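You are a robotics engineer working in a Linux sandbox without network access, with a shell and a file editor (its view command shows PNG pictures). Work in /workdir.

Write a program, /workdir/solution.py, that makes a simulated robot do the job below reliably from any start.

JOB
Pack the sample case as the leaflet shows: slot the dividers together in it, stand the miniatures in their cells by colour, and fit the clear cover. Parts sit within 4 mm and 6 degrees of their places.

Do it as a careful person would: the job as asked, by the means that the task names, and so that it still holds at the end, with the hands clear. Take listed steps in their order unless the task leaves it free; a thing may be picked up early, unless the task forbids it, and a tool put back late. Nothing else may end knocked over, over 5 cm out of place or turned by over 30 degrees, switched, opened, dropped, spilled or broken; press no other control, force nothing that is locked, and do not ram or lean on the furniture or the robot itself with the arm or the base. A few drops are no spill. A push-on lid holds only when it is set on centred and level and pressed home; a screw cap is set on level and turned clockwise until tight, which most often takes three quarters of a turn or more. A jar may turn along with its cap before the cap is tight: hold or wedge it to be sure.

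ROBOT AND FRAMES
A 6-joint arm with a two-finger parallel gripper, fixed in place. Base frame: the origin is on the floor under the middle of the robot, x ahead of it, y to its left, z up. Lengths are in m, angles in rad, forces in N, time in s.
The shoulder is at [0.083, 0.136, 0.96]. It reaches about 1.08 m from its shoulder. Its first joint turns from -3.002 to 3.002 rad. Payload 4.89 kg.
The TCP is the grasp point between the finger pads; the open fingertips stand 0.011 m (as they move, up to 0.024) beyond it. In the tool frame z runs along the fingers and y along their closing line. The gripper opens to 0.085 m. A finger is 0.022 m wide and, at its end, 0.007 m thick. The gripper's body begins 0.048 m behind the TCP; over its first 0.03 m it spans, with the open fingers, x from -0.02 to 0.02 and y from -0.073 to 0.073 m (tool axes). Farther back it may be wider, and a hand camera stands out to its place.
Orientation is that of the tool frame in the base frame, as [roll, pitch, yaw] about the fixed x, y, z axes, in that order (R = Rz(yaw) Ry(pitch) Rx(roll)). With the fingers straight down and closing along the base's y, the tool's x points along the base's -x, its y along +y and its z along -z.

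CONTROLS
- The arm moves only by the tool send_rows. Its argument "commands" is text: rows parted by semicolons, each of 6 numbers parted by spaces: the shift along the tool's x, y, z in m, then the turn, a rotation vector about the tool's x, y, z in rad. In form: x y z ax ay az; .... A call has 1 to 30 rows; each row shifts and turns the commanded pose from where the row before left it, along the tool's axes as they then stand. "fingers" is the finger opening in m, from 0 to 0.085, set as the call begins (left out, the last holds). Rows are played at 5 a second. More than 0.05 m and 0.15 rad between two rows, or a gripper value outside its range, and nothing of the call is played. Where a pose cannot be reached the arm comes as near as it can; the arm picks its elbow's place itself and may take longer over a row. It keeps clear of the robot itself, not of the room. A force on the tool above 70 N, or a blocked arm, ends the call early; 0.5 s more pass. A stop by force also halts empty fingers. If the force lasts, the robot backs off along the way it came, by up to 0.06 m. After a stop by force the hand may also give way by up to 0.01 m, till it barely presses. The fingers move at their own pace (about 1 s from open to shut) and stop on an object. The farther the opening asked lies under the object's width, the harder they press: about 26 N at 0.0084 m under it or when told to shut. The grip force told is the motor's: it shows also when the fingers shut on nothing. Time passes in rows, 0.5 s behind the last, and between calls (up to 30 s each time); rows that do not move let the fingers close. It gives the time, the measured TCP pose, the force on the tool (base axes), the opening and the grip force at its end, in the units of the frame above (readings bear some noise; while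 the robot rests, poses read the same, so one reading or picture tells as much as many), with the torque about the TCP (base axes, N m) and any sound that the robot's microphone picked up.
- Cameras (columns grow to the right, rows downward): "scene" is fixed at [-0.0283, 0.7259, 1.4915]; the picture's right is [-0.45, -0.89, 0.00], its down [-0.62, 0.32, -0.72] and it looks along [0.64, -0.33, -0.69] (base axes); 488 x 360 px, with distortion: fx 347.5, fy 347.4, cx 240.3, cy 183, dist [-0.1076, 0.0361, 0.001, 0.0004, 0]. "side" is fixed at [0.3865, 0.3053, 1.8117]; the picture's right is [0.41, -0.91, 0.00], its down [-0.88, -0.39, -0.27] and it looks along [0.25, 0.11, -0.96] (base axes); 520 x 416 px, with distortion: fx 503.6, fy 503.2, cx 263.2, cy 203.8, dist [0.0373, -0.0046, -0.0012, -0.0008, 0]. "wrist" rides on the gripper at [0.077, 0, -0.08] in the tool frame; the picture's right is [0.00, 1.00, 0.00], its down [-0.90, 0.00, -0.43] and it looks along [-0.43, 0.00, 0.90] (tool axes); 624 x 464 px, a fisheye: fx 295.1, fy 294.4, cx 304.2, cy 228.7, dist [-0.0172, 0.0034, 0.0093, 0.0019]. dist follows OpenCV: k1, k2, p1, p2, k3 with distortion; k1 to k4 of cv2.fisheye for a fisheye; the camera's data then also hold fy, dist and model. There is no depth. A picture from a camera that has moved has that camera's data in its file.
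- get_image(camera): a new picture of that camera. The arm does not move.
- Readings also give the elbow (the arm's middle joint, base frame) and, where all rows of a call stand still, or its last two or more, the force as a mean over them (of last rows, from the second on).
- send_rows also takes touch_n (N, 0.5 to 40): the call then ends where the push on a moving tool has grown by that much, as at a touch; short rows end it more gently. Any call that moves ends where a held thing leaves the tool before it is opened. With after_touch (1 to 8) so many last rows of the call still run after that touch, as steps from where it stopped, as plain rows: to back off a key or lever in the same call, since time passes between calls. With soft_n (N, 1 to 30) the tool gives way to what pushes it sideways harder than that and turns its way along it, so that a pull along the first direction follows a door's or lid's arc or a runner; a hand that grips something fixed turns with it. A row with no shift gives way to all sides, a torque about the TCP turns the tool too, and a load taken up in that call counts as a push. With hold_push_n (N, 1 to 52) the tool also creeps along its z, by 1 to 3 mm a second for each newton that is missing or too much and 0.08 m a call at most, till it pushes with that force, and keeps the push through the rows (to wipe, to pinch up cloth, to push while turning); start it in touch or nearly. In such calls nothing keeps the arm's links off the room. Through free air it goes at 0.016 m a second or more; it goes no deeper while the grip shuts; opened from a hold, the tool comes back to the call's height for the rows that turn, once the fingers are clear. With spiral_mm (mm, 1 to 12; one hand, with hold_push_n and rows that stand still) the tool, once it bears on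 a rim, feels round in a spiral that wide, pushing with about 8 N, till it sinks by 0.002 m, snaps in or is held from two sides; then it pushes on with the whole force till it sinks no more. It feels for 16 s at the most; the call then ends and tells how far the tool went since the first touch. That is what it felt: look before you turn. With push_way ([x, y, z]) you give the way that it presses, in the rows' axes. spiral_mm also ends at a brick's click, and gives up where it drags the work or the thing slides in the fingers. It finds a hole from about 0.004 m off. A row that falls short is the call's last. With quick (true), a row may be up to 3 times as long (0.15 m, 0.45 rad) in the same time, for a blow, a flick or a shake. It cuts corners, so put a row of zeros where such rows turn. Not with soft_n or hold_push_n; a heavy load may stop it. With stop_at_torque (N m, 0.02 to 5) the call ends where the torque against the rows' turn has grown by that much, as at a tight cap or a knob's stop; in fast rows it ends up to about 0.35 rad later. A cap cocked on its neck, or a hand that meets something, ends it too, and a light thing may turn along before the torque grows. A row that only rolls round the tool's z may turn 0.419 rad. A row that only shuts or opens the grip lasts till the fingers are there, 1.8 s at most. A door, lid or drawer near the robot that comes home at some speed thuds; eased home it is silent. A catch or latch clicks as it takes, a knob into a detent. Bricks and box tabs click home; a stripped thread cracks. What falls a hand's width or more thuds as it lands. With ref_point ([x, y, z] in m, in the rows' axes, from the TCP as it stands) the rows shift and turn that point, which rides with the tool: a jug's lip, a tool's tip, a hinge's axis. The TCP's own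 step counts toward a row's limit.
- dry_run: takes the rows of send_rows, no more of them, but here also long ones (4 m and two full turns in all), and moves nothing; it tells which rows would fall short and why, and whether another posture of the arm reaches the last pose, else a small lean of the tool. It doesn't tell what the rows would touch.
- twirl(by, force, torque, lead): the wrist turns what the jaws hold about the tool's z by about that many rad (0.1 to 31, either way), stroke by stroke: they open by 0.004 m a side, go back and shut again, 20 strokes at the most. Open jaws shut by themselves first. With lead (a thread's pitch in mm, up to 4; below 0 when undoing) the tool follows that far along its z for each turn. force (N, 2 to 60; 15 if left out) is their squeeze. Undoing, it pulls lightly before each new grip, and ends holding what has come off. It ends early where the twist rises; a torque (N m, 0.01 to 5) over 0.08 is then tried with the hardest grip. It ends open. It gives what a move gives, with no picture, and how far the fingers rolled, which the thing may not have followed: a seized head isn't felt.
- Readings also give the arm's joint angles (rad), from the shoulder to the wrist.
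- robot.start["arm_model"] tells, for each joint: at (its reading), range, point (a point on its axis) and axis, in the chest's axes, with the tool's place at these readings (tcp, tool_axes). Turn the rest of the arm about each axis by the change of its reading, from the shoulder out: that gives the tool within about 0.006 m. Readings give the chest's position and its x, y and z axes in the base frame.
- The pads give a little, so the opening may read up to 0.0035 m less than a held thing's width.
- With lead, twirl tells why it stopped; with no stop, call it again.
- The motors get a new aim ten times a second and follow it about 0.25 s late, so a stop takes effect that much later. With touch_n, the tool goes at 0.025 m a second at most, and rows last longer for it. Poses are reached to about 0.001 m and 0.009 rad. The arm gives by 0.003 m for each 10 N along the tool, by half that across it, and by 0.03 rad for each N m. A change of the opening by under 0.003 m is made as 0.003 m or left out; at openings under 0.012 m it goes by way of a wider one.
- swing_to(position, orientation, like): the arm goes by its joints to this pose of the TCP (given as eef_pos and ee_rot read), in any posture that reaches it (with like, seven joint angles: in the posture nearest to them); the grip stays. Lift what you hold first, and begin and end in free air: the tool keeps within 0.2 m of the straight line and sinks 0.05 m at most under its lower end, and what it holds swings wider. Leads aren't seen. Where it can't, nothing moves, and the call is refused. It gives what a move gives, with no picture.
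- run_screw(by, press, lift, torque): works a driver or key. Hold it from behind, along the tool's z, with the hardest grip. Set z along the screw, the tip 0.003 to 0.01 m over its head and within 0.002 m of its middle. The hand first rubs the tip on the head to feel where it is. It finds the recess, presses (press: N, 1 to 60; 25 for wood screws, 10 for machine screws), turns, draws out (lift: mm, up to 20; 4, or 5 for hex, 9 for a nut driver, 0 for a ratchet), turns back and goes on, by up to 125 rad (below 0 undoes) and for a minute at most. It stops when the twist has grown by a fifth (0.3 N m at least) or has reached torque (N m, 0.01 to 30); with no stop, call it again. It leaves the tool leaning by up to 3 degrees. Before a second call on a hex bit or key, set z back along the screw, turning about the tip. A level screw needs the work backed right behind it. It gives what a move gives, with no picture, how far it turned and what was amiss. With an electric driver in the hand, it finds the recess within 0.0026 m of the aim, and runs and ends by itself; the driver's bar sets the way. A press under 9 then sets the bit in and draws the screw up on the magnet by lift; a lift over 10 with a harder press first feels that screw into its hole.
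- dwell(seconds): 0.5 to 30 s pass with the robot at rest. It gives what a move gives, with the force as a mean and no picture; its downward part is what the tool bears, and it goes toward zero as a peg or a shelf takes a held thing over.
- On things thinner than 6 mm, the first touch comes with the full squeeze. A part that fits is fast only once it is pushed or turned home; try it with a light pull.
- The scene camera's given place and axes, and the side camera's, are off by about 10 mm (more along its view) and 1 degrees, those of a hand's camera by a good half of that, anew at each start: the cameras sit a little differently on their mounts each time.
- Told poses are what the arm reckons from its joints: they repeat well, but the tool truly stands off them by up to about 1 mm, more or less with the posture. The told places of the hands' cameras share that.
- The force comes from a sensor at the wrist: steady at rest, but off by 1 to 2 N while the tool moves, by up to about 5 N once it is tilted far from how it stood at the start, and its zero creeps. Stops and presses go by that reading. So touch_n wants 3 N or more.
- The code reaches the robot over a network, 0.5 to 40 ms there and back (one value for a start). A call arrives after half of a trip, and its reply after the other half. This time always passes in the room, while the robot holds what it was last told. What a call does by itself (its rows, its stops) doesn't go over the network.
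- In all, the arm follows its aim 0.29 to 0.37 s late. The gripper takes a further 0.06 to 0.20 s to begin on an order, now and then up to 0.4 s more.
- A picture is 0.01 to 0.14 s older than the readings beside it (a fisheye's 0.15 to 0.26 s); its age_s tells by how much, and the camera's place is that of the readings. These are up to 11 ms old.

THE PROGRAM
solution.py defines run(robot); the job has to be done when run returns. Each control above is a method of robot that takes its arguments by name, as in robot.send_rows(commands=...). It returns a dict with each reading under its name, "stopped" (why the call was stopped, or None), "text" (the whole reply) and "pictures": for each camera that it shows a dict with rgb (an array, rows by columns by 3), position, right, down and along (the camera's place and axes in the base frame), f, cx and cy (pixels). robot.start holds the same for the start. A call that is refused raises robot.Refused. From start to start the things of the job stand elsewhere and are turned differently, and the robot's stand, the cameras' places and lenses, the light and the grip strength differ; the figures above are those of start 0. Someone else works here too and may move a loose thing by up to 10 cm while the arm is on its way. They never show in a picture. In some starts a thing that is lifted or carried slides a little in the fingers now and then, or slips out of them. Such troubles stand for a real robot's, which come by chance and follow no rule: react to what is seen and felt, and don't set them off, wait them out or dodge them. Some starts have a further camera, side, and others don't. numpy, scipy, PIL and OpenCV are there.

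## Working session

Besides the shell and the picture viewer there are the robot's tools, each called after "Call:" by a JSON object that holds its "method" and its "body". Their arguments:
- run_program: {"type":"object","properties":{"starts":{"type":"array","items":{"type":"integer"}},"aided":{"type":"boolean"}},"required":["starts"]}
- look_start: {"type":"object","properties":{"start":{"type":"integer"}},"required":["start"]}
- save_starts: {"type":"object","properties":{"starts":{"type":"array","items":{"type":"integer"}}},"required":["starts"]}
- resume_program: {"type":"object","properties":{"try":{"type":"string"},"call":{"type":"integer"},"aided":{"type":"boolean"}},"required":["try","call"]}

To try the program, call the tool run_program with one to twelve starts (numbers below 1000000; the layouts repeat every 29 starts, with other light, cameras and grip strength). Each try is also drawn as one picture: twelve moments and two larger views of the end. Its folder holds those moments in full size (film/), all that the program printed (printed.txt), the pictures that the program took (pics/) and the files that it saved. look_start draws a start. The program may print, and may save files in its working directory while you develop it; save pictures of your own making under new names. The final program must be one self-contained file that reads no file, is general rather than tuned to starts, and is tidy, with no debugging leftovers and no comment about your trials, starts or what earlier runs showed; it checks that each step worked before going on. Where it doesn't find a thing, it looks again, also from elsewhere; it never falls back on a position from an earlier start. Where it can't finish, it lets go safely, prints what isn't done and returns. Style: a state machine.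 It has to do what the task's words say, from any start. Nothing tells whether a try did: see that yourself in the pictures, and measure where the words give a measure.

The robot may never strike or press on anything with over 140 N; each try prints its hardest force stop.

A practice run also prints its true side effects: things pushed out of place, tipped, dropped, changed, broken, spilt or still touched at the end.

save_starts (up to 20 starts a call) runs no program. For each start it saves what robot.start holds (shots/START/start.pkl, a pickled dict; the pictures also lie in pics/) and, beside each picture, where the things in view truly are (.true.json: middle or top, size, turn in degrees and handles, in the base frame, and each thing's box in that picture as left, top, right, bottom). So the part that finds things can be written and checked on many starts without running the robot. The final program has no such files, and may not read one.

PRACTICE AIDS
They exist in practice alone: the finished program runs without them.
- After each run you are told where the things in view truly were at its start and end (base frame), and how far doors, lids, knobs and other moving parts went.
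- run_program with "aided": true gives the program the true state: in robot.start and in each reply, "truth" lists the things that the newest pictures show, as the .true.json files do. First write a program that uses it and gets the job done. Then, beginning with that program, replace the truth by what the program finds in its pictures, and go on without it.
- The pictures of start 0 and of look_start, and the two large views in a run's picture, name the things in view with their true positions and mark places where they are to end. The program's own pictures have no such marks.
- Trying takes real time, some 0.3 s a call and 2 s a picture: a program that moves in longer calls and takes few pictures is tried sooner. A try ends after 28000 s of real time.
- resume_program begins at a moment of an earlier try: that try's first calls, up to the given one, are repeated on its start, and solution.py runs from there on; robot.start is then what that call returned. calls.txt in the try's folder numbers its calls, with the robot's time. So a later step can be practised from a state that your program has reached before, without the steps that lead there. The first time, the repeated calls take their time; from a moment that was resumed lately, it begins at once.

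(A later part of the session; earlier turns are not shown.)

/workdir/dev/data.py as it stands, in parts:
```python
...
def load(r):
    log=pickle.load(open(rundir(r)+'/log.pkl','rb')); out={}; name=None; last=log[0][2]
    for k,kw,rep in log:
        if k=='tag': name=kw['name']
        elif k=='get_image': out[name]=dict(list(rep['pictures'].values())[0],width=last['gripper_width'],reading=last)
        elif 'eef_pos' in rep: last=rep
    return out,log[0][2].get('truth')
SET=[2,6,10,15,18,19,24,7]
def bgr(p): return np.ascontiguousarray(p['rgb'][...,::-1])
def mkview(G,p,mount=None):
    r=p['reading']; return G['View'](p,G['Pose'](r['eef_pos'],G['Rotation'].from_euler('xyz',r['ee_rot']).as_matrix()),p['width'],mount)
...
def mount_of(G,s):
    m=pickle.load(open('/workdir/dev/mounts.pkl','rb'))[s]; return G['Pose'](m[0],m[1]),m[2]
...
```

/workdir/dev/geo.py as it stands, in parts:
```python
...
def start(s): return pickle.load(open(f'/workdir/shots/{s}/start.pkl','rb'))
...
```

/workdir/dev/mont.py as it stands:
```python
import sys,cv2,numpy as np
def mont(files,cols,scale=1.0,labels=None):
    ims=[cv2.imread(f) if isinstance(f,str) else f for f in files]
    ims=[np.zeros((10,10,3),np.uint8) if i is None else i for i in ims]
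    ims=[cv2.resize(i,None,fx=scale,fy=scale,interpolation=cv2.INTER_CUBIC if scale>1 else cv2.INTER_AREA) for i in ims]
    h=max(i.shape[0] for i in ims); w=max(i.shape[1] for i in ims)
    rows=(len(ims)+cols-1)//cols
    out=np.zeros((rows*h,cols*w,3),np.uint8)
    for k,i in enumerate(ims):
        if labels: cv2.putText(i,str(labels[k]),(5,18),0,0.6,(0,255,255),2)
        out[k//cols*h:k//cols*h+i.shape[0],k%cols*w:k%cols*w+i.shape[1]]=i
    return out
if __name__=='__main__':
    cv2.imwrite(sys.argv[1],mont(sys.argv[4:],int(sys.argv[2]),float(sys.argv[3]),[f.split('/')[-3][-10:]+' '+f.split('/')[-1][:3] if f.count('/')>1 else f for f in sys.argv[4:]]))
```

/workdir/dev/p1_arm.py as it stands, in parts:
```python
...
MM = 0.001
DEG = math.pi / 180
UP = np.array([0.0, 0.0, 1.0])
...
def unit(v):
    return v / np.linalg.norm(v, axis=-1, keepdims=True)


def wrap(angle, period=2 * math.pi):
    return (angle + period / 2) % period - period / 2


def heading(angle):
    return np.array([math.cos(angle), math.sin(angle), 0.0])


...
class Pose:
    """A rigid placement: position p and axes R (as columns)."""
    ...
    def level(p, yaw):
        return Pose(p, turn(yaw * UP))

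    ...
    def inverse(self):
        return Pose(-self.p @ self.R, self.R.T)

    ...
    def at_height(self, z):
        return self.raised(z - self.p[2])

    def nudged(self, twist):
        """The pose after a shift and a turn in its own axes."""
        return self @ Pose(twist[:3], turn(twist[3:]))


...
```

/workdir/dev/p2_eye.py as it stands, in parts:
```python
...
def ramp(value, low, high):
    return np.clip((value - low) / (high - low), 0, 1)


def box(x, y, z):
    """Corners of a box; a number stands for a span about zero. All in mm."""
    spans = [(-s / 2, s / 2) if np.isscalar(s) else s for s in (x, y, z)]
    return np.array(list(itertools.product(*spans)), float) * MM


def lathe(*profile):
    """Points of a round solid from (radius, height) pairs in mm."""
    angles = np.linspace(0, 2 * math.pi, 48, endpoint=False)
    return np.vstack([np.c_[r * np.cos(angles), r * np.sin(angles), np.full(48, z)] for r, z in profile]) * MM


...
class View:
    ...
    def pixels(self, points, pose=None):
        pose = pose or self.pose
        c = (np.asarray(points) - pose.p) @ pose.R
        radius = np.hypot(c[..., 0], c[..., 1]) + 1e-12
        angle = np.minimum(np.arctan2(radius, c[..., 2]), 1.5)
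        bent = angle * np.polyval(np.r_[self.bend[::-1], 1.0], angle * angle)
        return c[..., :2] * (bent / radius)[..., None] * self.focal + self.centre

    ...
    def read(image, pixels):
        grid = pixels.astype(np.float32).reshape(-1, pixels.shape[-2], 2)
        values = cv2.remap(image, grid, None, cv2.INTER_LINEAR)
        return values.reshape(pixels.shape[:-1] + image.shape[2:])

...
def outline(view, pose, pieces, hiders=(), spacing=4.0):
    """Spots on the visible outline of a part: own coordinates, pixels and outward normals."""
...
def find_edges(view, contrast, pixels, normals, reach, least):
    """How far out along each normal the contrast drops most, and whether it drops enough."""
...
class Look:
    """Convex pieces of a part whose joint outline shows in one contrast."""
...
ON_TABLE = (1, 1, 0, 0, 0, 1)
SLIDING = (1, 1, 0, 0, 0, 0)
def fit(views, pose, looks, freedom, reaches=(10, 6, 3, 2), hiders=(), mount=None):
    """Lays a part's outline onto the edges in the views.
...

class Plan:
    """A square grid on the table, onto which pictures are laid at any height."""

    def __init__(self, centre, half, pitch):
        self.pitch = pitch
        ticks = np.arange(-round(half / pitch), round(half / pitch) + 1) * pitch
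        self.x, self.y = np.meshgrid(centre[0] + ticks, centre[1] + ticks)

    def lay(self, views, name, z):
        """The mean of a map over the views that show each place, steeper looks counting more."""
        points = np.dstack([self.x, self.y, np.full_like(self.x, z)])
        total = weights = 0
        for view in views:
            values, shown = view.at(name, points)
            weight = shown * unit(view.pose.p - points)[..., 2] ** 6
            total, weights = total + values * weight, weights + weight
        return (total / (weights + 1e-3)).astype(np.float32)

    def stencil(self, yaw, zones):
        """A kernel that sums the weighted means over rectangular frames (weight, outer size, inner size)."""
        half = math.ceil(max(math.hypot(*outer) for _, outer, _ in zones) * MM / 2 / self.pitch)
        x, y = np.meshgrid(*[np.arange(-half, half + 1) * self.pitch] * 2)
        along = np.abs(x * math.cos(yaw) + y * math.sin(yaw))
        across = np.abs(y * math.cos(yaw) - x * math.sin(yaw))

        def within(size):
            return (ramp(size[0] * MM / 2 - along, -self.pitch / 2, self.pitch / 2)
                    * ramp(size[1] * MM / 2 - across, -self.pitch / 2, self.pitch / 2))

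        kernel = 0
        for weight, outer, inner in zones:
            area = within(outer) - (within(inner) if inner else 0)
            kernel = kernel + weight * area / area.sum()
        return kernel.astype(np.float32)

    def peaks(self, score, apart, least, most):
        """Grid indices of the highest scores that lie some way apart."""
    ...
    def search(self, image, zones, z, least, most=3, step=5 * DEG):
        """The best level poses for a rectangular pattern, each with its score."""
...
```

View /workdir/tmp/a.png

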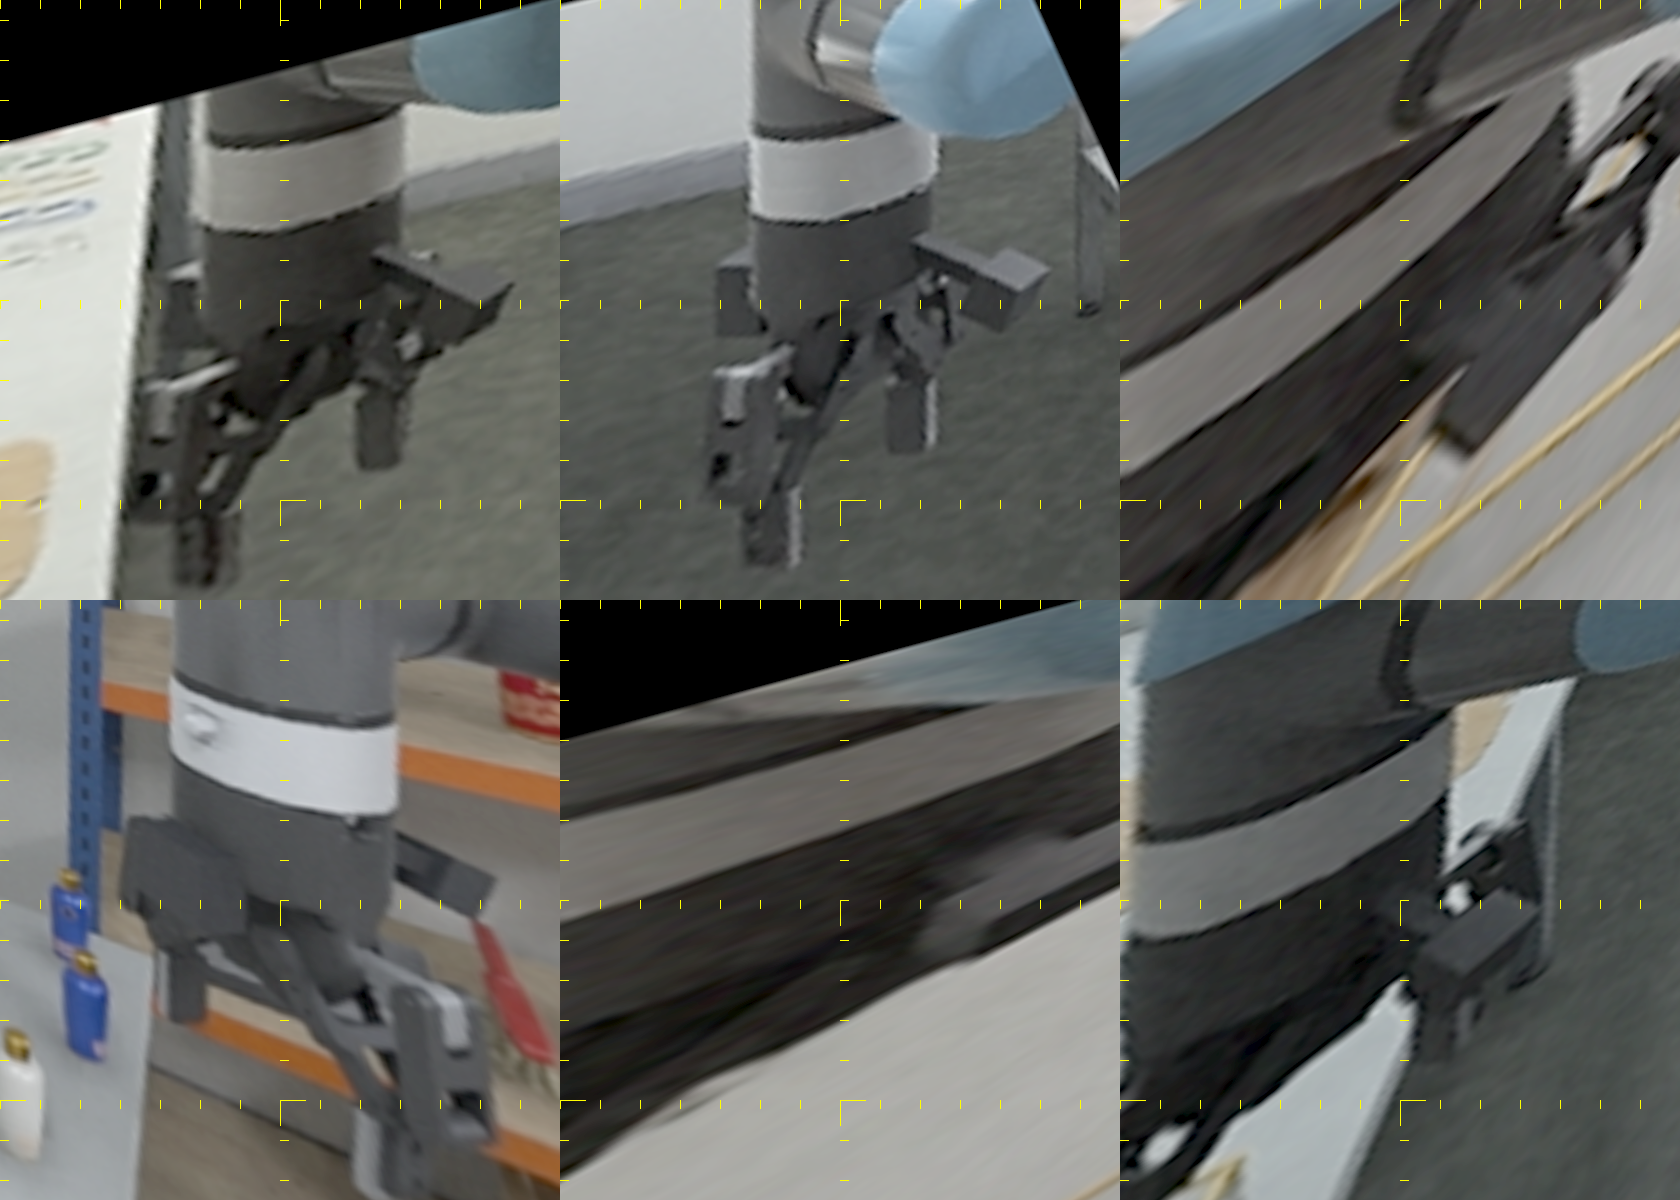

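```bash
cd /workdir/dev; cat > t5.py <<'E'
from data import *
exec(open('p1_arm.py').read()); exec(open('p2_eye.py').read())
G=globals()
def cover(L,W,z0,z1,b,kl,kw,kz):
    P=[]
    for z in (z0,z1):
        for s in (-1,1):
            P.append(box(L+b,(s*W/2-b/2,s*W/2+b/2),(z-b/2,z+b/2))); P.append(box((s*L/2-b/2,s*L/2+b/2),W+b,(z-b/2,z+b/2)))
    for s,t in itertools.product((-1,1),(-1,1)): P.append(box((s*L/2-b/2,s*L/2+b/2),(t*W/2-b/2,t*W/2+b/2),(z0,z1)))
    P.append(box(kl,kw,(z1,kz)))
    return P
from scipy.optimize import least_squares
ims=[]
for s in SET:
    P,T=load('006_start%d'%s); m,c=mount_of(G,s); Z=c[2] if np.ndim(c) else c
    V={n:mkview(G,P[n],m) for n in P}
    D=[t for t in T if 'divider' in t['name']]; rc=np.mean([t['centre'] for t in D],0)*[1,1,0]
    K=rc-heading(45*DEG)*0.2
    plan=Plan(K,0.25,0.003); im=plan.lay([V['k0'],V['s0']],'gold',Z+0.07)
    g=plan.search(im,[(1,(195,151),(183,139)),(0.5,(42,14),None),(-1,(170,126),(70,40))],Z,0.1,step=3*DEG)
    par=np.array([189.7,145.7,1.6,70.4,3.3,42,14,96.])
    vs=[V[n] for n in ('k0','s0','r1','r0','c0','c2')]
    f=fit(vs,g[0][0],[Look(cover(*par),'yellow',0.03)],(1,1,0,0,0,1),(8,4,2,2))
    pose=f.pose
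    # parameter fit
    for it in range(4):
        pcs=cover(*par); M=[]
        for v in vs:
            for i,pc in enumerate(pcs):
                own,px,nm=outline(v,pose,[pc],[pose(o) for j,o in enumerate(pcs) if j!=i])
                if len(own)<1: continue
                off,ok=find_edges(v,'yellow',px,nm,2.5,0.03); lo,hi=pc.min(0),pc.max(0)
                M.append((v,i,((own-lo)/(hi-lo))[ok],(px+off[:,None]*nm)[ok],nm[ok]))
        def res(x):
            pc=cover(*x[:8]); p=pose.nudged(np.r_[x[8:10]*1e-3,0,0,0,x[10]*1e-2])
            return np.concatenate([((v.pixels(p(pc[i].min(0)+u*np.ptp(pc[i],axis=0)))-t)*n).sum(1) for v,i,u,t,n in M])
        r=least_squares(res,np.r_[par,0,0,0],loss='cauchy',f_scale=0.5); par=r.x[:8]; pose=pose.nudged(np.r_[r.x[8:10]*1e-3,0,0,0,r.x[10]*1e-2])
    print(s,[round(x[1],2) for x in g],round(f.support,2),pose.p*1e3,round(pose.yaw/DEG,1),par,np.median(abs(r.fun)).round(2))
    v=V['k0']; im=cv2.resize(bgr(P['k0']),None,fx=2,fy=2)
    for u in outline(v,pose,cover(*par))[1]: cv2.circle(im,tuple((u*2+0.5).round().astype(int).tolist()),1,(0,0,255),-1)
    ims.append(im[:700,250:950])
cv2.imwrite('../tmp/a.png',mont(ims[:6],3,0.9))
E
python3 t5.py
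```

```text
2 [0.4, 0.11, 0.1] 0.46 [741.38 119.14 740.83] 129.4 [192.25 147.62   3.03  71.49   3.14  41.31  14.2   96.06] 0.37
6 [0.66, 0.19, 0.18] 0.52 [704.76 155.23 740.88] 39.2 [192.33 147.68   2.75  71.26   3.08  42.19  14.4   95.23] 0.42
10 [0.43, 0.17, 0.16] 0.59 [722.79 147.54 740.71] 46.1 [192.89 148.21   2.01  70.73   3.19  41.89  13.28  95.99] 0.3
15 [0.66, 0.22, 0.2] 0.54 [744.28 233.15 741.18] 134.1 [192.06 147.99   2.51  71.21   3.09  40.92  14.93  96.01] 0.25
18 [0.22] 0.5 [731.92 215.2  740.5 ] 138.7 [192.1  148.13   1.14  71.     3.33  40.45  13.92 100.16] 0.48
19 [0.31] 0.45 [650.02 128.09 740.86] 123.6 [191.98 147.97   2.45  70.98   3.17  38.34  13.72 101.14] 0.45
24 [0.52, 0.15, 0.12] 0.45 [720.72 203.12 740.93] 130.2 [192.17 148.42   2.41  71.18   3.04  40.    14.31  96.65] 0.29
7 [0.59, 0.16, 0.14] 0.56 [762.43 242.03 739.71] 125.1 [192.29 148.22   2.04  70.81   3.05  39.4   13.74  98.36] 0.27
```

View /workdir/tmp/a.png

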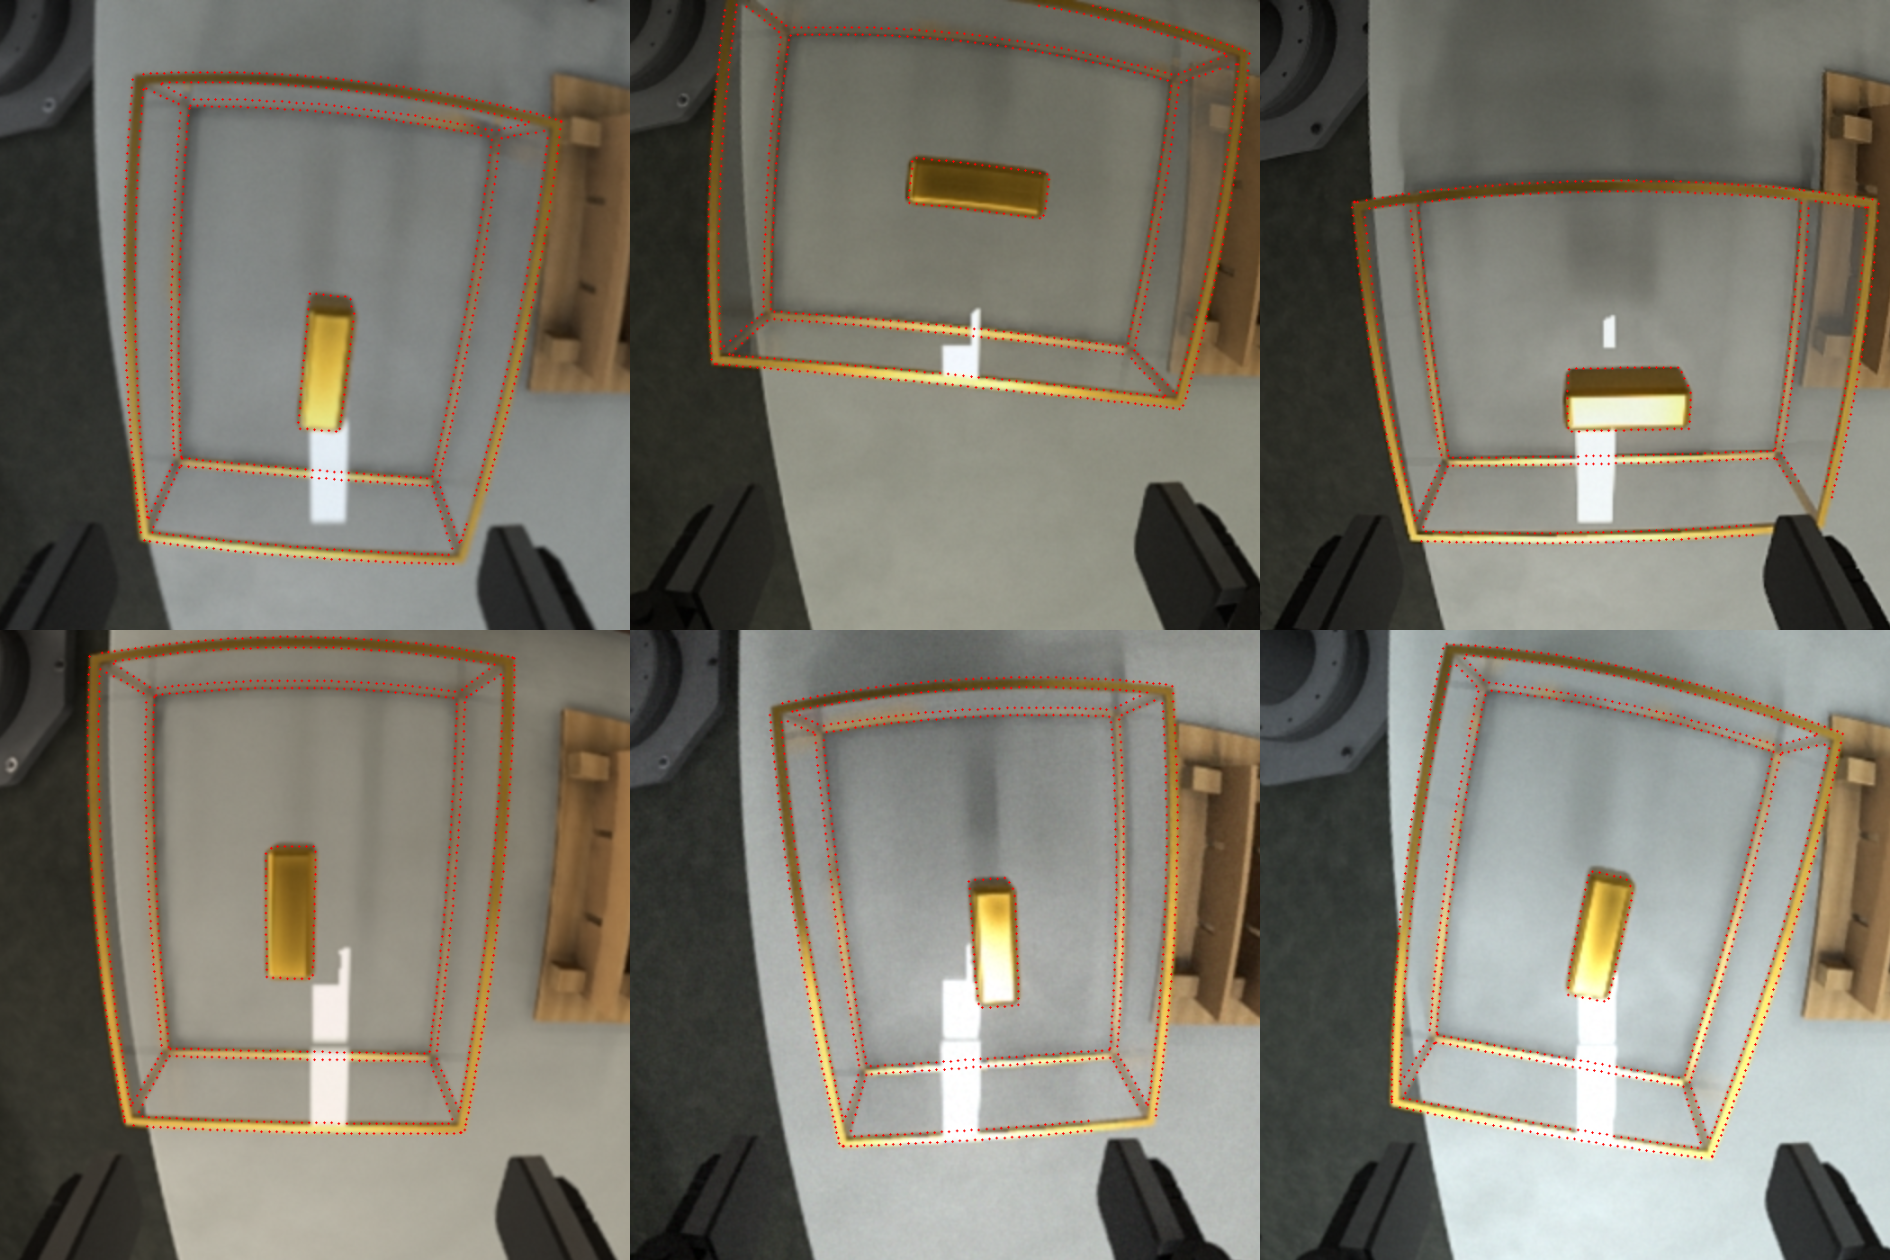

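```bash
cd /workdir/dev; cat > p3_find.py <<'E'


# ---------------------------------------------------------------- the parts

CELL = 44 * MM
FLOOR, LEDGE, LIP = 8 * MM, 43.7 * MM, 54 * MM
DIVIDER_HEIGHT, CAP_TOP, COVER_TOP, KNOB_TOP = 44 * MM, 98 * MM, 72 * MM, 96 * MM
COLOURS = ("red", "blue", "green", "white")
DIVIDERS = {"long": 179 * MM, "short": 127 * MM}

CASE_BODY = [box(194.7, 150.8, (0, 43.7)), box(182, 138, (30, 54))]
CAP = lathe((9, 80), (9, 98))
BOTTLE = lathe((15, 0), (18, 66), (17.6, 72), (14.5, 77), (9, 80))
KNOB = box(41.5, 14, (71, 96))


def cover_bars():
    def at(middle):
        return middle - 1.55, middle + 1.55

    bars = [box(at(x), at(y), (2, 71)) for x in (-96.1, 96.1) for y in (-74, 74)]
    for z, side in itertools.product((2, 71), (-1, 1)):
        bars += [box(195.3, at(74 * side), at(z)), box(at(96.1 * side), 151.1, at(z))]
    return bars


# How each kind of part shows in a picture. A part's origin is the middle of its underside.
LOOKS = {
    "case": [Look(CASE_BODY, "dark", 0.05)],
    "long": [Look([box(span, 3, (43.99, 44)) for span in ((-89.5, -48), (-40, -4), (4, 40), (48, 89.5))],
                  "wood", 0.02)],
    "short": [Look([box(127, 3, (43.99, 44))], "wood", 0.02)],
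    "cover": [Look(cover_bars() + [KNOB], "yellow", 0.02)],
    **{colour: [Look([CAP], "yellow", 0.03)] for colour in COLOURS},
}

# The convex pieces that each kind of part fills.
SOLIDS = {
    "case": CASE_BODY,
    "cover": [box(195, 151, (0, 72)), KNOB],
    **{kind: [box(length / MM, 3, (0, 44))] for kind, length in DIVIDERS.items()},
    **{colour: [BOTTLE, CAP] for colour in COLOURS},
}


@dataclass(eq=False)
class Part:
    kind: str
    pose: Pose

    def solids(self):
        return [self.pose(piece) for piece in SOLIDS[self.kind]]

    def apart(self, point):
        return math.hypot(*(self.pose.p - point)[:2])


def steepest(views, point, count):
    """The views that show a point from the most nearly overhead."""
    def merit(view):
        around = point + 0.04 * np.array([heading(k * math.pi / 3) for k in range(6)])
        return view.read(view.clear, view.pixels(around)).mean() * unit(view.pose.p - point)[2]

    return sorted(views, key=merit, reverse=True)[:count]


def find_case(views, centre, half, hiders=()):
    plan = Plan(centre, half, 4 * MM)
    image = plan.lay(views, "case", centre[2] + LEDGE)
    zones = [(1, (192, 148), (170, 126)), (-1, (250, 206), (224, 180))]
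    for guess, _ in plan.search(image, zones, centre[2], 0.25):
        found = fit(steepest(views, guess.p, 1), guess, LOOKS["case"], ON_TABLE, (16, 10, 6, 3, 2), hiders)
        if found.support > 0.45:
            return Part("case", found.pose)
    return None


def find_cover(views, centre, half):
    plan = Plan(centre, half, 3 * MM)
    image = plan.lay(views, "gold", centre[2] + COVER_TOP)
    zones = [(1, (197, 153), (185, 141)), (0.3, (42, 14), None), (-1, (170, 126), (70, 40))]
    for guess, _ in plan.search(image, zones, centre[2], 0.1, step=3 * DEG):
        found = fit(steepest(views, guess.p, 2), guess, LOOKS["cover"], ON_TABLE, (8, 4, 3, 2))
        if found.support > 0.35:
            return Part("cover", found.pose)
    return None


def find_racks(views, centre, half):
    """Likely places of the rack: squares of tan wood with some cream in them."""
    plan = Plan(centre, half, 5 * MM)
    tan, cream, case = (plan.lay(views, name, centre[2] + 0.02) for name in ("tan", "cream", "case"))
    zones = [(1, (160, 160), None), (-1, (240, 240), (200, 200))]
    return [pose for pose, _ in plan.search(np.maximum(tan, cream) * (1 - case), zones, centre[2], 0.25)]


def find_dividers(views, rack):
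    """The dividers that stand in the rack, told by the bright strips of their top edges."""
    plan = Plan(rack.p, 0.14, MM)
    top = rack.p[2] + 0.05
    image = plan.lay(views, "wood", top)
    zones = [(1, (110, 3), None), (-1, (110, 9), (112, 5))]
    yaws = [rack.yaw + side * math.pi / 2 + k * DEG for side in (0, 1) for k in range(-9, 10)]
    scores = np.array([cv2.filter2D(image, -1, plan.stencil(yaw, zones)) for yaw in yaws])
    yaw = yaws[int(np.argmax(np.sort(scores.reshape(len(yaws), -1))[:, -600:].sum(axis=1)))]
    frame = Pose.level(rack.at_height(top).p, yaw)
    along, across = np.meshgrid(np.arange(-140, 141) * MM, np.arange(-200, 201) * MM / 2)
    points = frame(np.dstack([along, across, 0 * along]))
    wood = lay(views, "wood", points)
    ridge = np.minimum(wood - np.roll(wood, 6, axis=0), wood - np.roll(wood, -6, axis=0))
    ridge = cv2.dilate(ramp(cv2.blur(ridge, (3, 3)), 0.0, 0.05), np.ones((3, 1), np.uint8))
    strength = cv2.blur(ridge, (120, 3)).max(axis=1)
    parts = []
    while len(parts) < 5 and strength.max() > 0.45:
        row = int(strength.argmax())
        strength[max(row - 40, 0):row + 40] = 0
        kind = "long" if np.median(lay(views, "cream", points[row:row + 1, 90:190])) > 0.3 else "short"
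        match = np.convolve(ridge[row] - 0.4, np.ones(round(DIVIDERS[kind] / MM)), "same")
        guess = Pose.level(points[row, match.argmax()] - DIVIDER_HEIGHT * UP, yaw)
        found = fit(views, guess, LOOKS[kind], (0.01, 0.01, 0, 0, 0, 0.05), (6, 4, 2, 2))
        print('   ',kind,round(float(cv2.blur(ridge, (120, 3)).max(axis=1)[row]),2),round(found.support,2),(guess.inverse()@found.pose).p*1e3)
        if found.support > 0.35:
            parts.append(Part(kind, found.pose))
    return parts


def colour_at(views, foot):
    """The colour of a miniature that stands at a place, read off its shoulder."""
    ring = foot + lathe((15, 76), (17, 72))[None]
    shares = {colour: lay(views, colour, ring).mean() for colour in COLOURS}
    best = max(COLOURS[:3], key=shares.get)
    return best if shares[best] > 0.2 else "white" if shares["white"] > 0.35 else None


def find_miniatures(views, centre, half, close=False):
    """The miniatures that stand at the level of `centre`, told by their gold caps."""
    plan = Plan(centre, half, 2 * MM)
    gold = plan.lay(views, "gold", centre[2] + CAP_TOP - 4 * MM)
    score = cv2.filter2D(gold, -1, plan.stencil(0, [(1, (14, 14), None), (-1.5, (44, 44), (32, 32))]))
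    parts = []
    for index in plan.peaks(score, 0.03, 0.3, 24):
        guess = Pose([plan.x[index], plan.y[index], centre[2]])
        near = steepest(views, guess.p + CAP_TOP * UP, 2)
        found = fit(near, guess, LOOKS["red"], SLIDING, (5, 3, 2))
        colour = colour_at(near, found.pose.p)
        print('   ',colour,round(float(score[index]),2),round(found.support,2),found.spots,found.pose.p*1e3)
        if colour and found.support > 0.5:
            parts.append(Part(colour, found.pose))
    return parts
E
python3 - <<'E'
s=open('/workdir/dev/p2_eye.py').read()
old=s[s.index('    def lay(self, views, name, z):'):s.index('    def stencil(')]
s=s.replace(old,'''    def lay(self, views, name, z):
        return lay(views, name, np.dstack([self.x, self.y, np.full_like(self.x, z)]))

''')
s=s.replace('''class Plan:''','''def lay(views, name, points):
    """The mean of a map over the views that show each of the points, steeper looks counting more."""
    total = weights = 0
    for view in views:
        values, shown = view.at(name, points)
        weight = shown * unit(view.pose.p - points)[..., 2] ** 6
        total, weights = total + values * weight, weights + weight
    return (total / (weights + 1e-3)).astype(np.float32)


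class Plan:''')
open('/workdir/dev/p2_eye.py','w').write(s)
E
cat > t6.py <<'E'
from data import *
import time,sys
for f in ('p1_arm','p2_eye','p3_find'): exec(open(f+'.py').read())
G=globals()
def err(p,T,name):
    c=[t for t in T if name in t['name']]; t=min(c,key=lambda t:p.apart(np.array(t['centre']))); return (p.pose.p-t['centre'])[:2]*1e3, round(wrap(p.pose.yaw-t['yaw']*DEG,math.pi)/DEG,1)
for s in SET:
    P,T=load('006_start%d'%s); m,c=mount_of(G,s); Z=c[2] if np.ndim(c) else c
    import geo; sc=geo.start(s)['pictures']['scene']; aim=sc['position']+sc['along']*(Z-sc['position'][2])/sc['along'][2]
    V0=[mkview(G,P[n]) for n in ('s0','s1','s2')]; V={n:mkview(G,P[n],m) for n in P}; S=[V[n] for n in ('s0','s1','s2')]
    print('== start',s)
    if 'c' in sys.argv[1]:
        t=time.time(); case=find_case(V0,aim,0.55); print('case',case and err(case,T,'case'),round(time.time()-t,2))
        t=time.time(); k=find_cover(S,aim,0.55); print('cover',k and (k.pose.p*1e3,k.pose.yaw/DEG),round(time.time()-t,2))
    if 'r' in sys.argv[1]:
        t=time.time(); R=find_racks(S,aim,0.55); D=[t for t in T if 'divider' in t['name']]; rc=np.mean([t['centre'] for t in D],0)
        print('racks',[((r.p-rc)[:2]*1e3,round(r.yaw/DEG)) for r in R],round(time.time()-t,2))
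        t=time.time(); D=find_dividers([V['r1']],R[0]); print([(d.kind,err(d,T,d.kind)) for d in D],round(time.time()-t,2))
    if 'm' in sys.argv[1]:
        t=time.time(); B=find_miniatures(S,aim,0.55); print(len(B),[(b.kind,err(b,T,b.kind)[0]) for b in B],round(time.time()-t,2))
E
python3 t6.py cr
```

```text
== start 2
case (array([ 7.38, -4.66]), -0.2) 0.19
cover None 0.77
racks [(array([-801.79,  405.05]), 45), (array([-751.79,  430.05]), 20), (array([-766.79,  385.05]), 65)] 0.17
[] 0.18
== start 6
case (array([-1.09, -7.3 ]), 0.4) 0.17
cover (array([706.23, 155.52, 740.88]), 39.23157883096542) 0.51
racks [(array([-15.1 ,  -9.81]), 40), (array([-790.1 ,  405.19]), 55), (array([-745.1 ,  420.19]), 0)] 0.17
    short 1.0 0.49 [0.   0.25 0.  ]
    short 0.95 0.91 [2.08 0.58 0.  ]
[('short', (array([-22.15, -41.96]), -6.0)), ('short', (array([-22.25,  -9.77]), -5.8))] 0.2
== start 10
case (array([-1.58, -1.02]), -0.3) 0.17
cover (array([723.22, 148.82, 740.71]), 46.165553498447814) 0.49
racks [(array([-6.56, -5.64]), 40), (array([-16.56, -45.64]), 70), (array([-46.56, -15.64]), 15)] 0.17
    short 1.0 1.0 [1.47 0.34 0.  ]
    short 1.0 0.97 [ 1.83 -0.25  0.  ]
    long 0.96 0.95 [ 0.34 -0.59  0.  ]
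    long 0.95 0.97 [-1.49 -0.18  0.  ]
    short 0.92 0.54 [ 0.   -0.82  0.  ]
[('short', (array([-0.19, -0.03]), 0.2)), ('short', (array([-0.23, -0.29]), 0.2)), ('long', (array([-0.75, -0.7 ]), 0.2)), ('long', (array([ 0.36, -0.1 ]), 0.2)), ('short', (array([  3.8 , -57.44]), 0.1))] 0.24
== start 15
case (array([ 6.76, -0.97]), -1.0) 0.17
cover (array([745.7 , 233.34, 741.18]), 134.2522466604593) 0.49
racks [(array([-4.31, -1.45]), 45), (array([-689.31,  543.55]), 45), (array([-819.31,  368.55]), 50)] 0.17
    short 1.0 1.0 [-1.   -0.32  0.  ]
    short 0.99 0.97 [ 1.23 -0.12  0.  ]
    short 0.98 0.98 [1.62 0.3  0.  ]
    long 0.91 0.76 [-0.01 -0.26  0.  ]
    long 0.91 0.8 [ 3.23 -1.21  0.  ]
[('short', (array([0.16, 0.16]), 0.0)), ('short', (array([-0.68, -0.41]), -0.1)), ('short', (array([-0.77, -0.64]), 0.0)), ('long', (array([ 5.61, -5.85]), 0.1)), ('long', (array([-0.03, -0.51]), 0.1))] 0.22
== start 18
case None 0.19
cover None 0.71
racks [(array([ -8.89, -17.27]), 45), (array([-43.89, -37.27]), 45), (array([ -8.89, -57.27]), 70)] 0.18
    short 1.0 0.99 [-0.16  0.86  0.  ]
    short 1.0 0.5 [0.01 0.8  0.  ]
    short 0.57 0.88 [-1.49 -2.81  0.  ]
    short 0.51 0.21 [-0.01  0.54  0.  ]
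[('short', (array([-19.45, -22.66]), 3.7)), ('short', (array([-28.19, -50.75]), 3.7)), ('short', (array([-75.67, 118.31]), 0.4))] 0.21
== start 19
case (array([-0.85,  8.25]), -0.5) 0.17
cover None 0.7
racks [(array([-0.49, -5.66]), 45), (array([-35.49, -25.66]), 35), (array([-55.49, -60.66]), 50)] 0.17
    short 0.91 0.99 [0.83 0.55 0.  ]
    short 0.49 0.22 [-0.43 -0.82  0.  ]
[('short', (array([-32.66, -29.89]), -11.5))] 0.2
== start 24
case (array([6.31, 0.52]), 0.1) 0.17
cover (array([720.13, 203.68, 740.93]), 130.01989472711597) 0.48
racks [(array([3.83, 7.12]), 45), (array([-36.17, -37.88]), 45), (array([-801.17,  377.12]), 50)] 0.16
[] 0.18
== start 7
case (array([-4.82, -3.93]), 0.7) 0.17
cover (array([762.77, 241.76, 739.71]), 125.13825848240545) 0.49
racks [(array([-4.91, -7.1 ]), 40), (array([-874.91,  402.9 ]), 40), (array([-39.91, -32.1 ]), 40)] 0.17
    short 1.0 0.99 [-1.44  1.18  0.  ]
    short 0.54 0.31 [ 1.44 -1.2   0.  ]
[('short', (array([-13.37, -42.93]), -10.0))] 0.2
```

```bash
cd /workdir/dev; cat > t7.py <<'E'
from data import *
import time,sys,geo
for f in ('p1_arm','p2_eye','p3_find'): exec(open(f+'.py').read())
G=globals(); ims=[]
for s in (2,18,19):
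    P,T=load('006_start%d'%s); m,c=mount_of(G,s); Z=c[2] if np.ndim(c) else c
    sc=geo.start(s)['pictures']['scene']; aim=sc['position']+sc['along']*(Z-sc['position'][2])/sc['along'][2]
    S=[mkview(G,P[n],m) for n in ('s0','s1','s2')]
    ims+=[bgr(P['s0']),bgr(P['s1'])]
    plan=Plan(aim,0.55,0.0024)
    ims.append((np.dstack([plan.lay(S,'case',Z+0.044),plan.lay(S,'gold',Z+0.07),np.maximum(plan.lay(S,'tan',Z+0.02),plan.lay(S,'cream',Z+0.02))])[::-1]*255).astype(np.uint8))
cv2.imwrite('../tmp/a.png',mont(ims,3,1))
E
python3 t7.py
```

```text
(no output)
```

View /workdir/tmp/a.png

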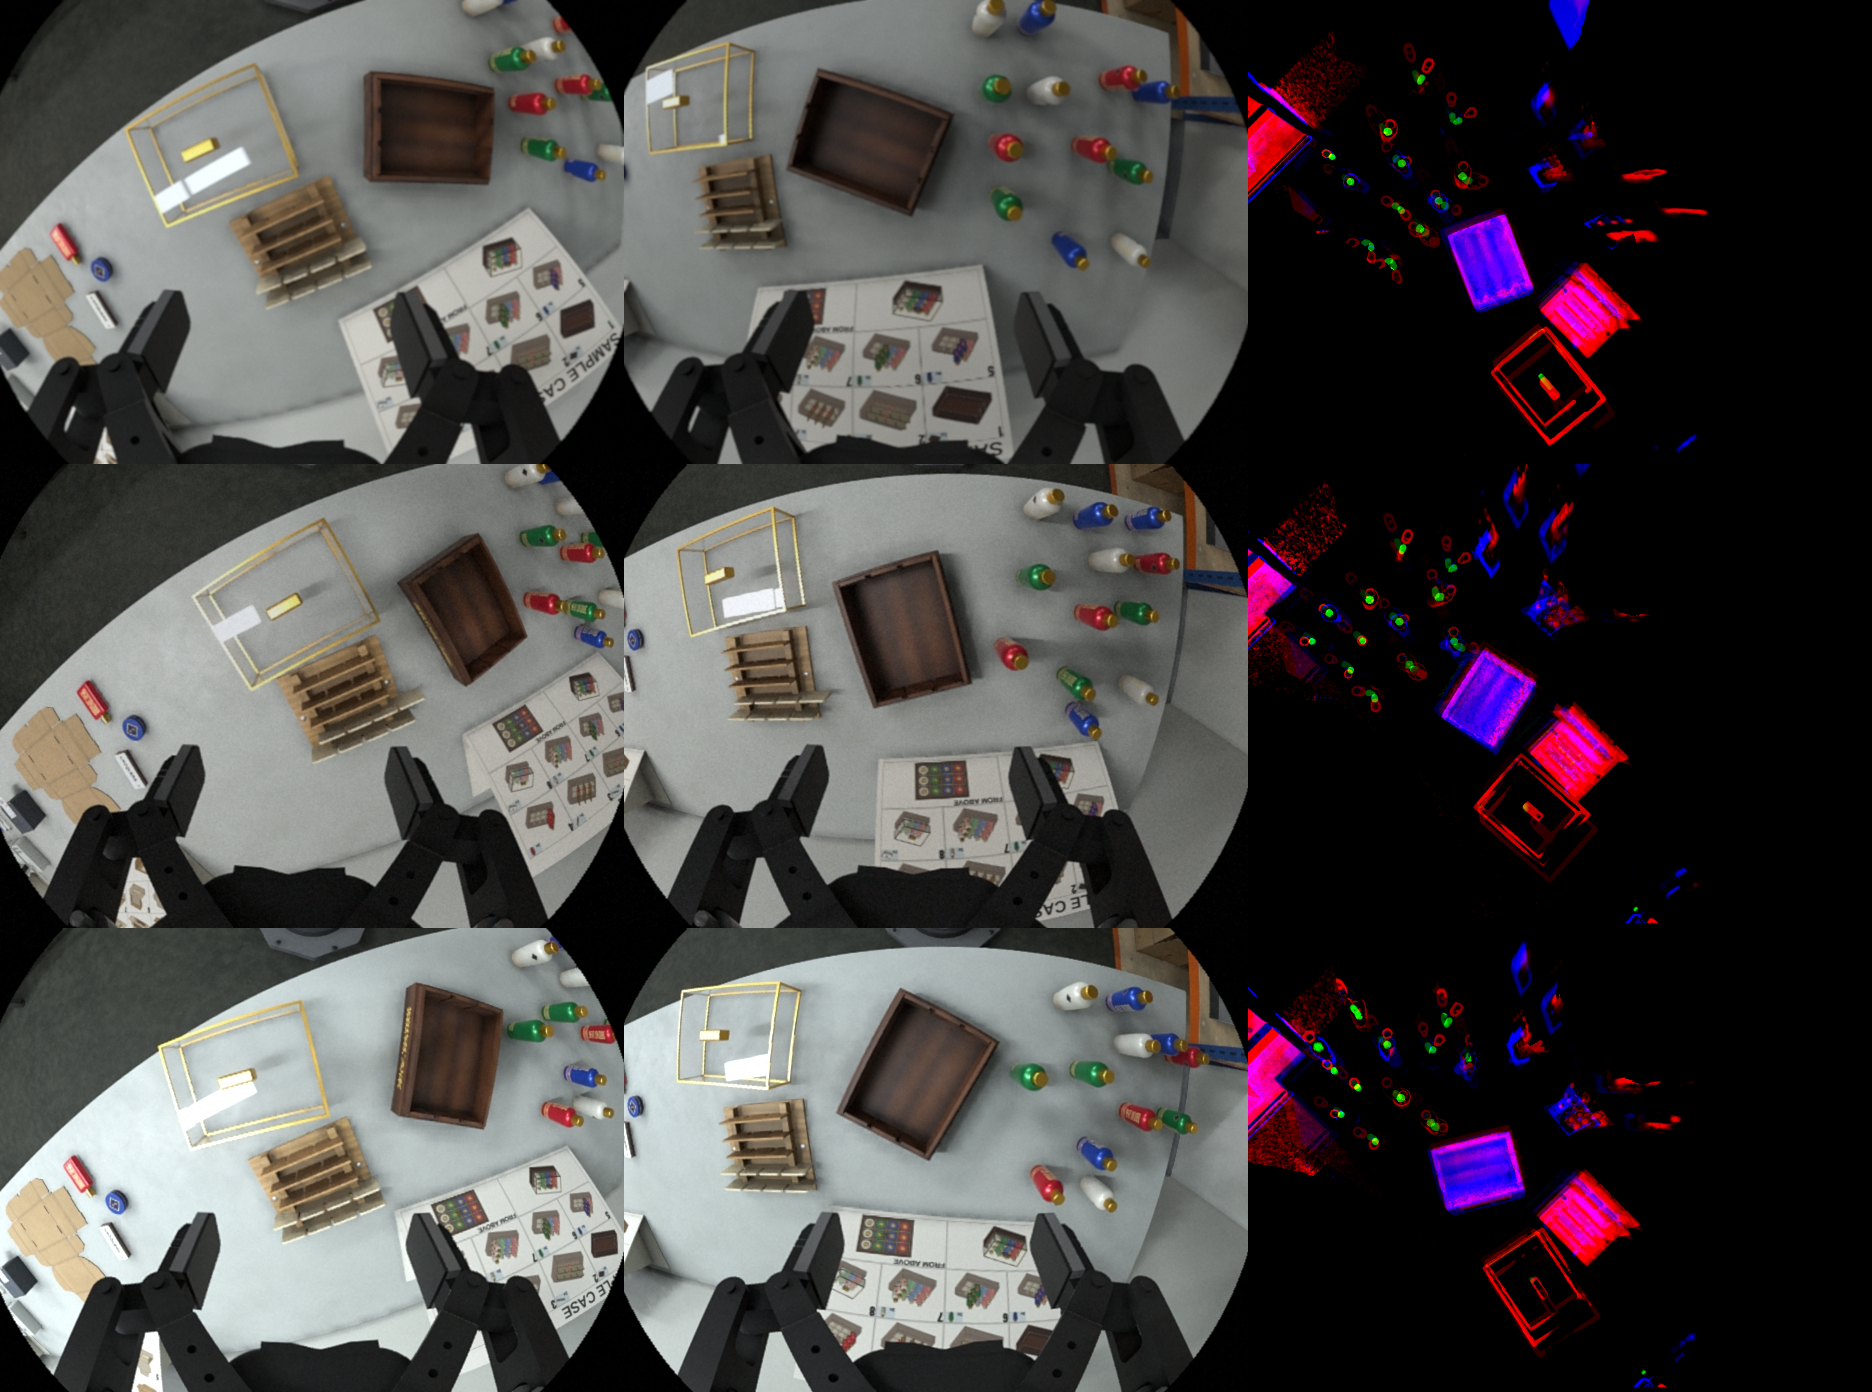

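```bash
cd /workdir/dev; cat > t7.py <<'E'
from data import *
import time,sys,geo
for f in ('p1_arm','p2_eye','p3_find'): exec(open(f+'.py').read())
G=globals(); ims=[]
for s in SET:
    P,T=load('006_start%d'%s); m,c=mount_of(G,s); Z=c[2] if np.ndim(c) else c
    D=[t for t in T if 'divider' in t['name']]; rc=np.mean([t['centre'] for t in D],0); rc[2]=Z+0.05
    frame=Pose.level(rc,-45*DEG)
    along, across = np.meshgrid(np.arange(-240, 241) * MM/2, np.arange(-180, 181) * MM / 2)
    points = frame(np.dstack([along, across, 0 * along]))
    v=mkview(G,P['r1'],m)
    im=np.clip(v.read(v.rgb,v.pixels(points))*150,0,255).astype(np.uint8)[...,::-1]
    wood=lay([v],'wood',points)
    ridge = np.minimum(wood - np.roll(wood, 7, axis=0), wood - np.roll(wood, -7, axis=0))
    r=(np.dstack([ramp(ridge,0,0.1)]*3)*255).astype(np.uint8)
    ims+=[im.copy(),r]
cv2.imwrite('../tmp/a.png',mont(ims,4,1))
E
python3 t7.py
```

```text
(no output)
```

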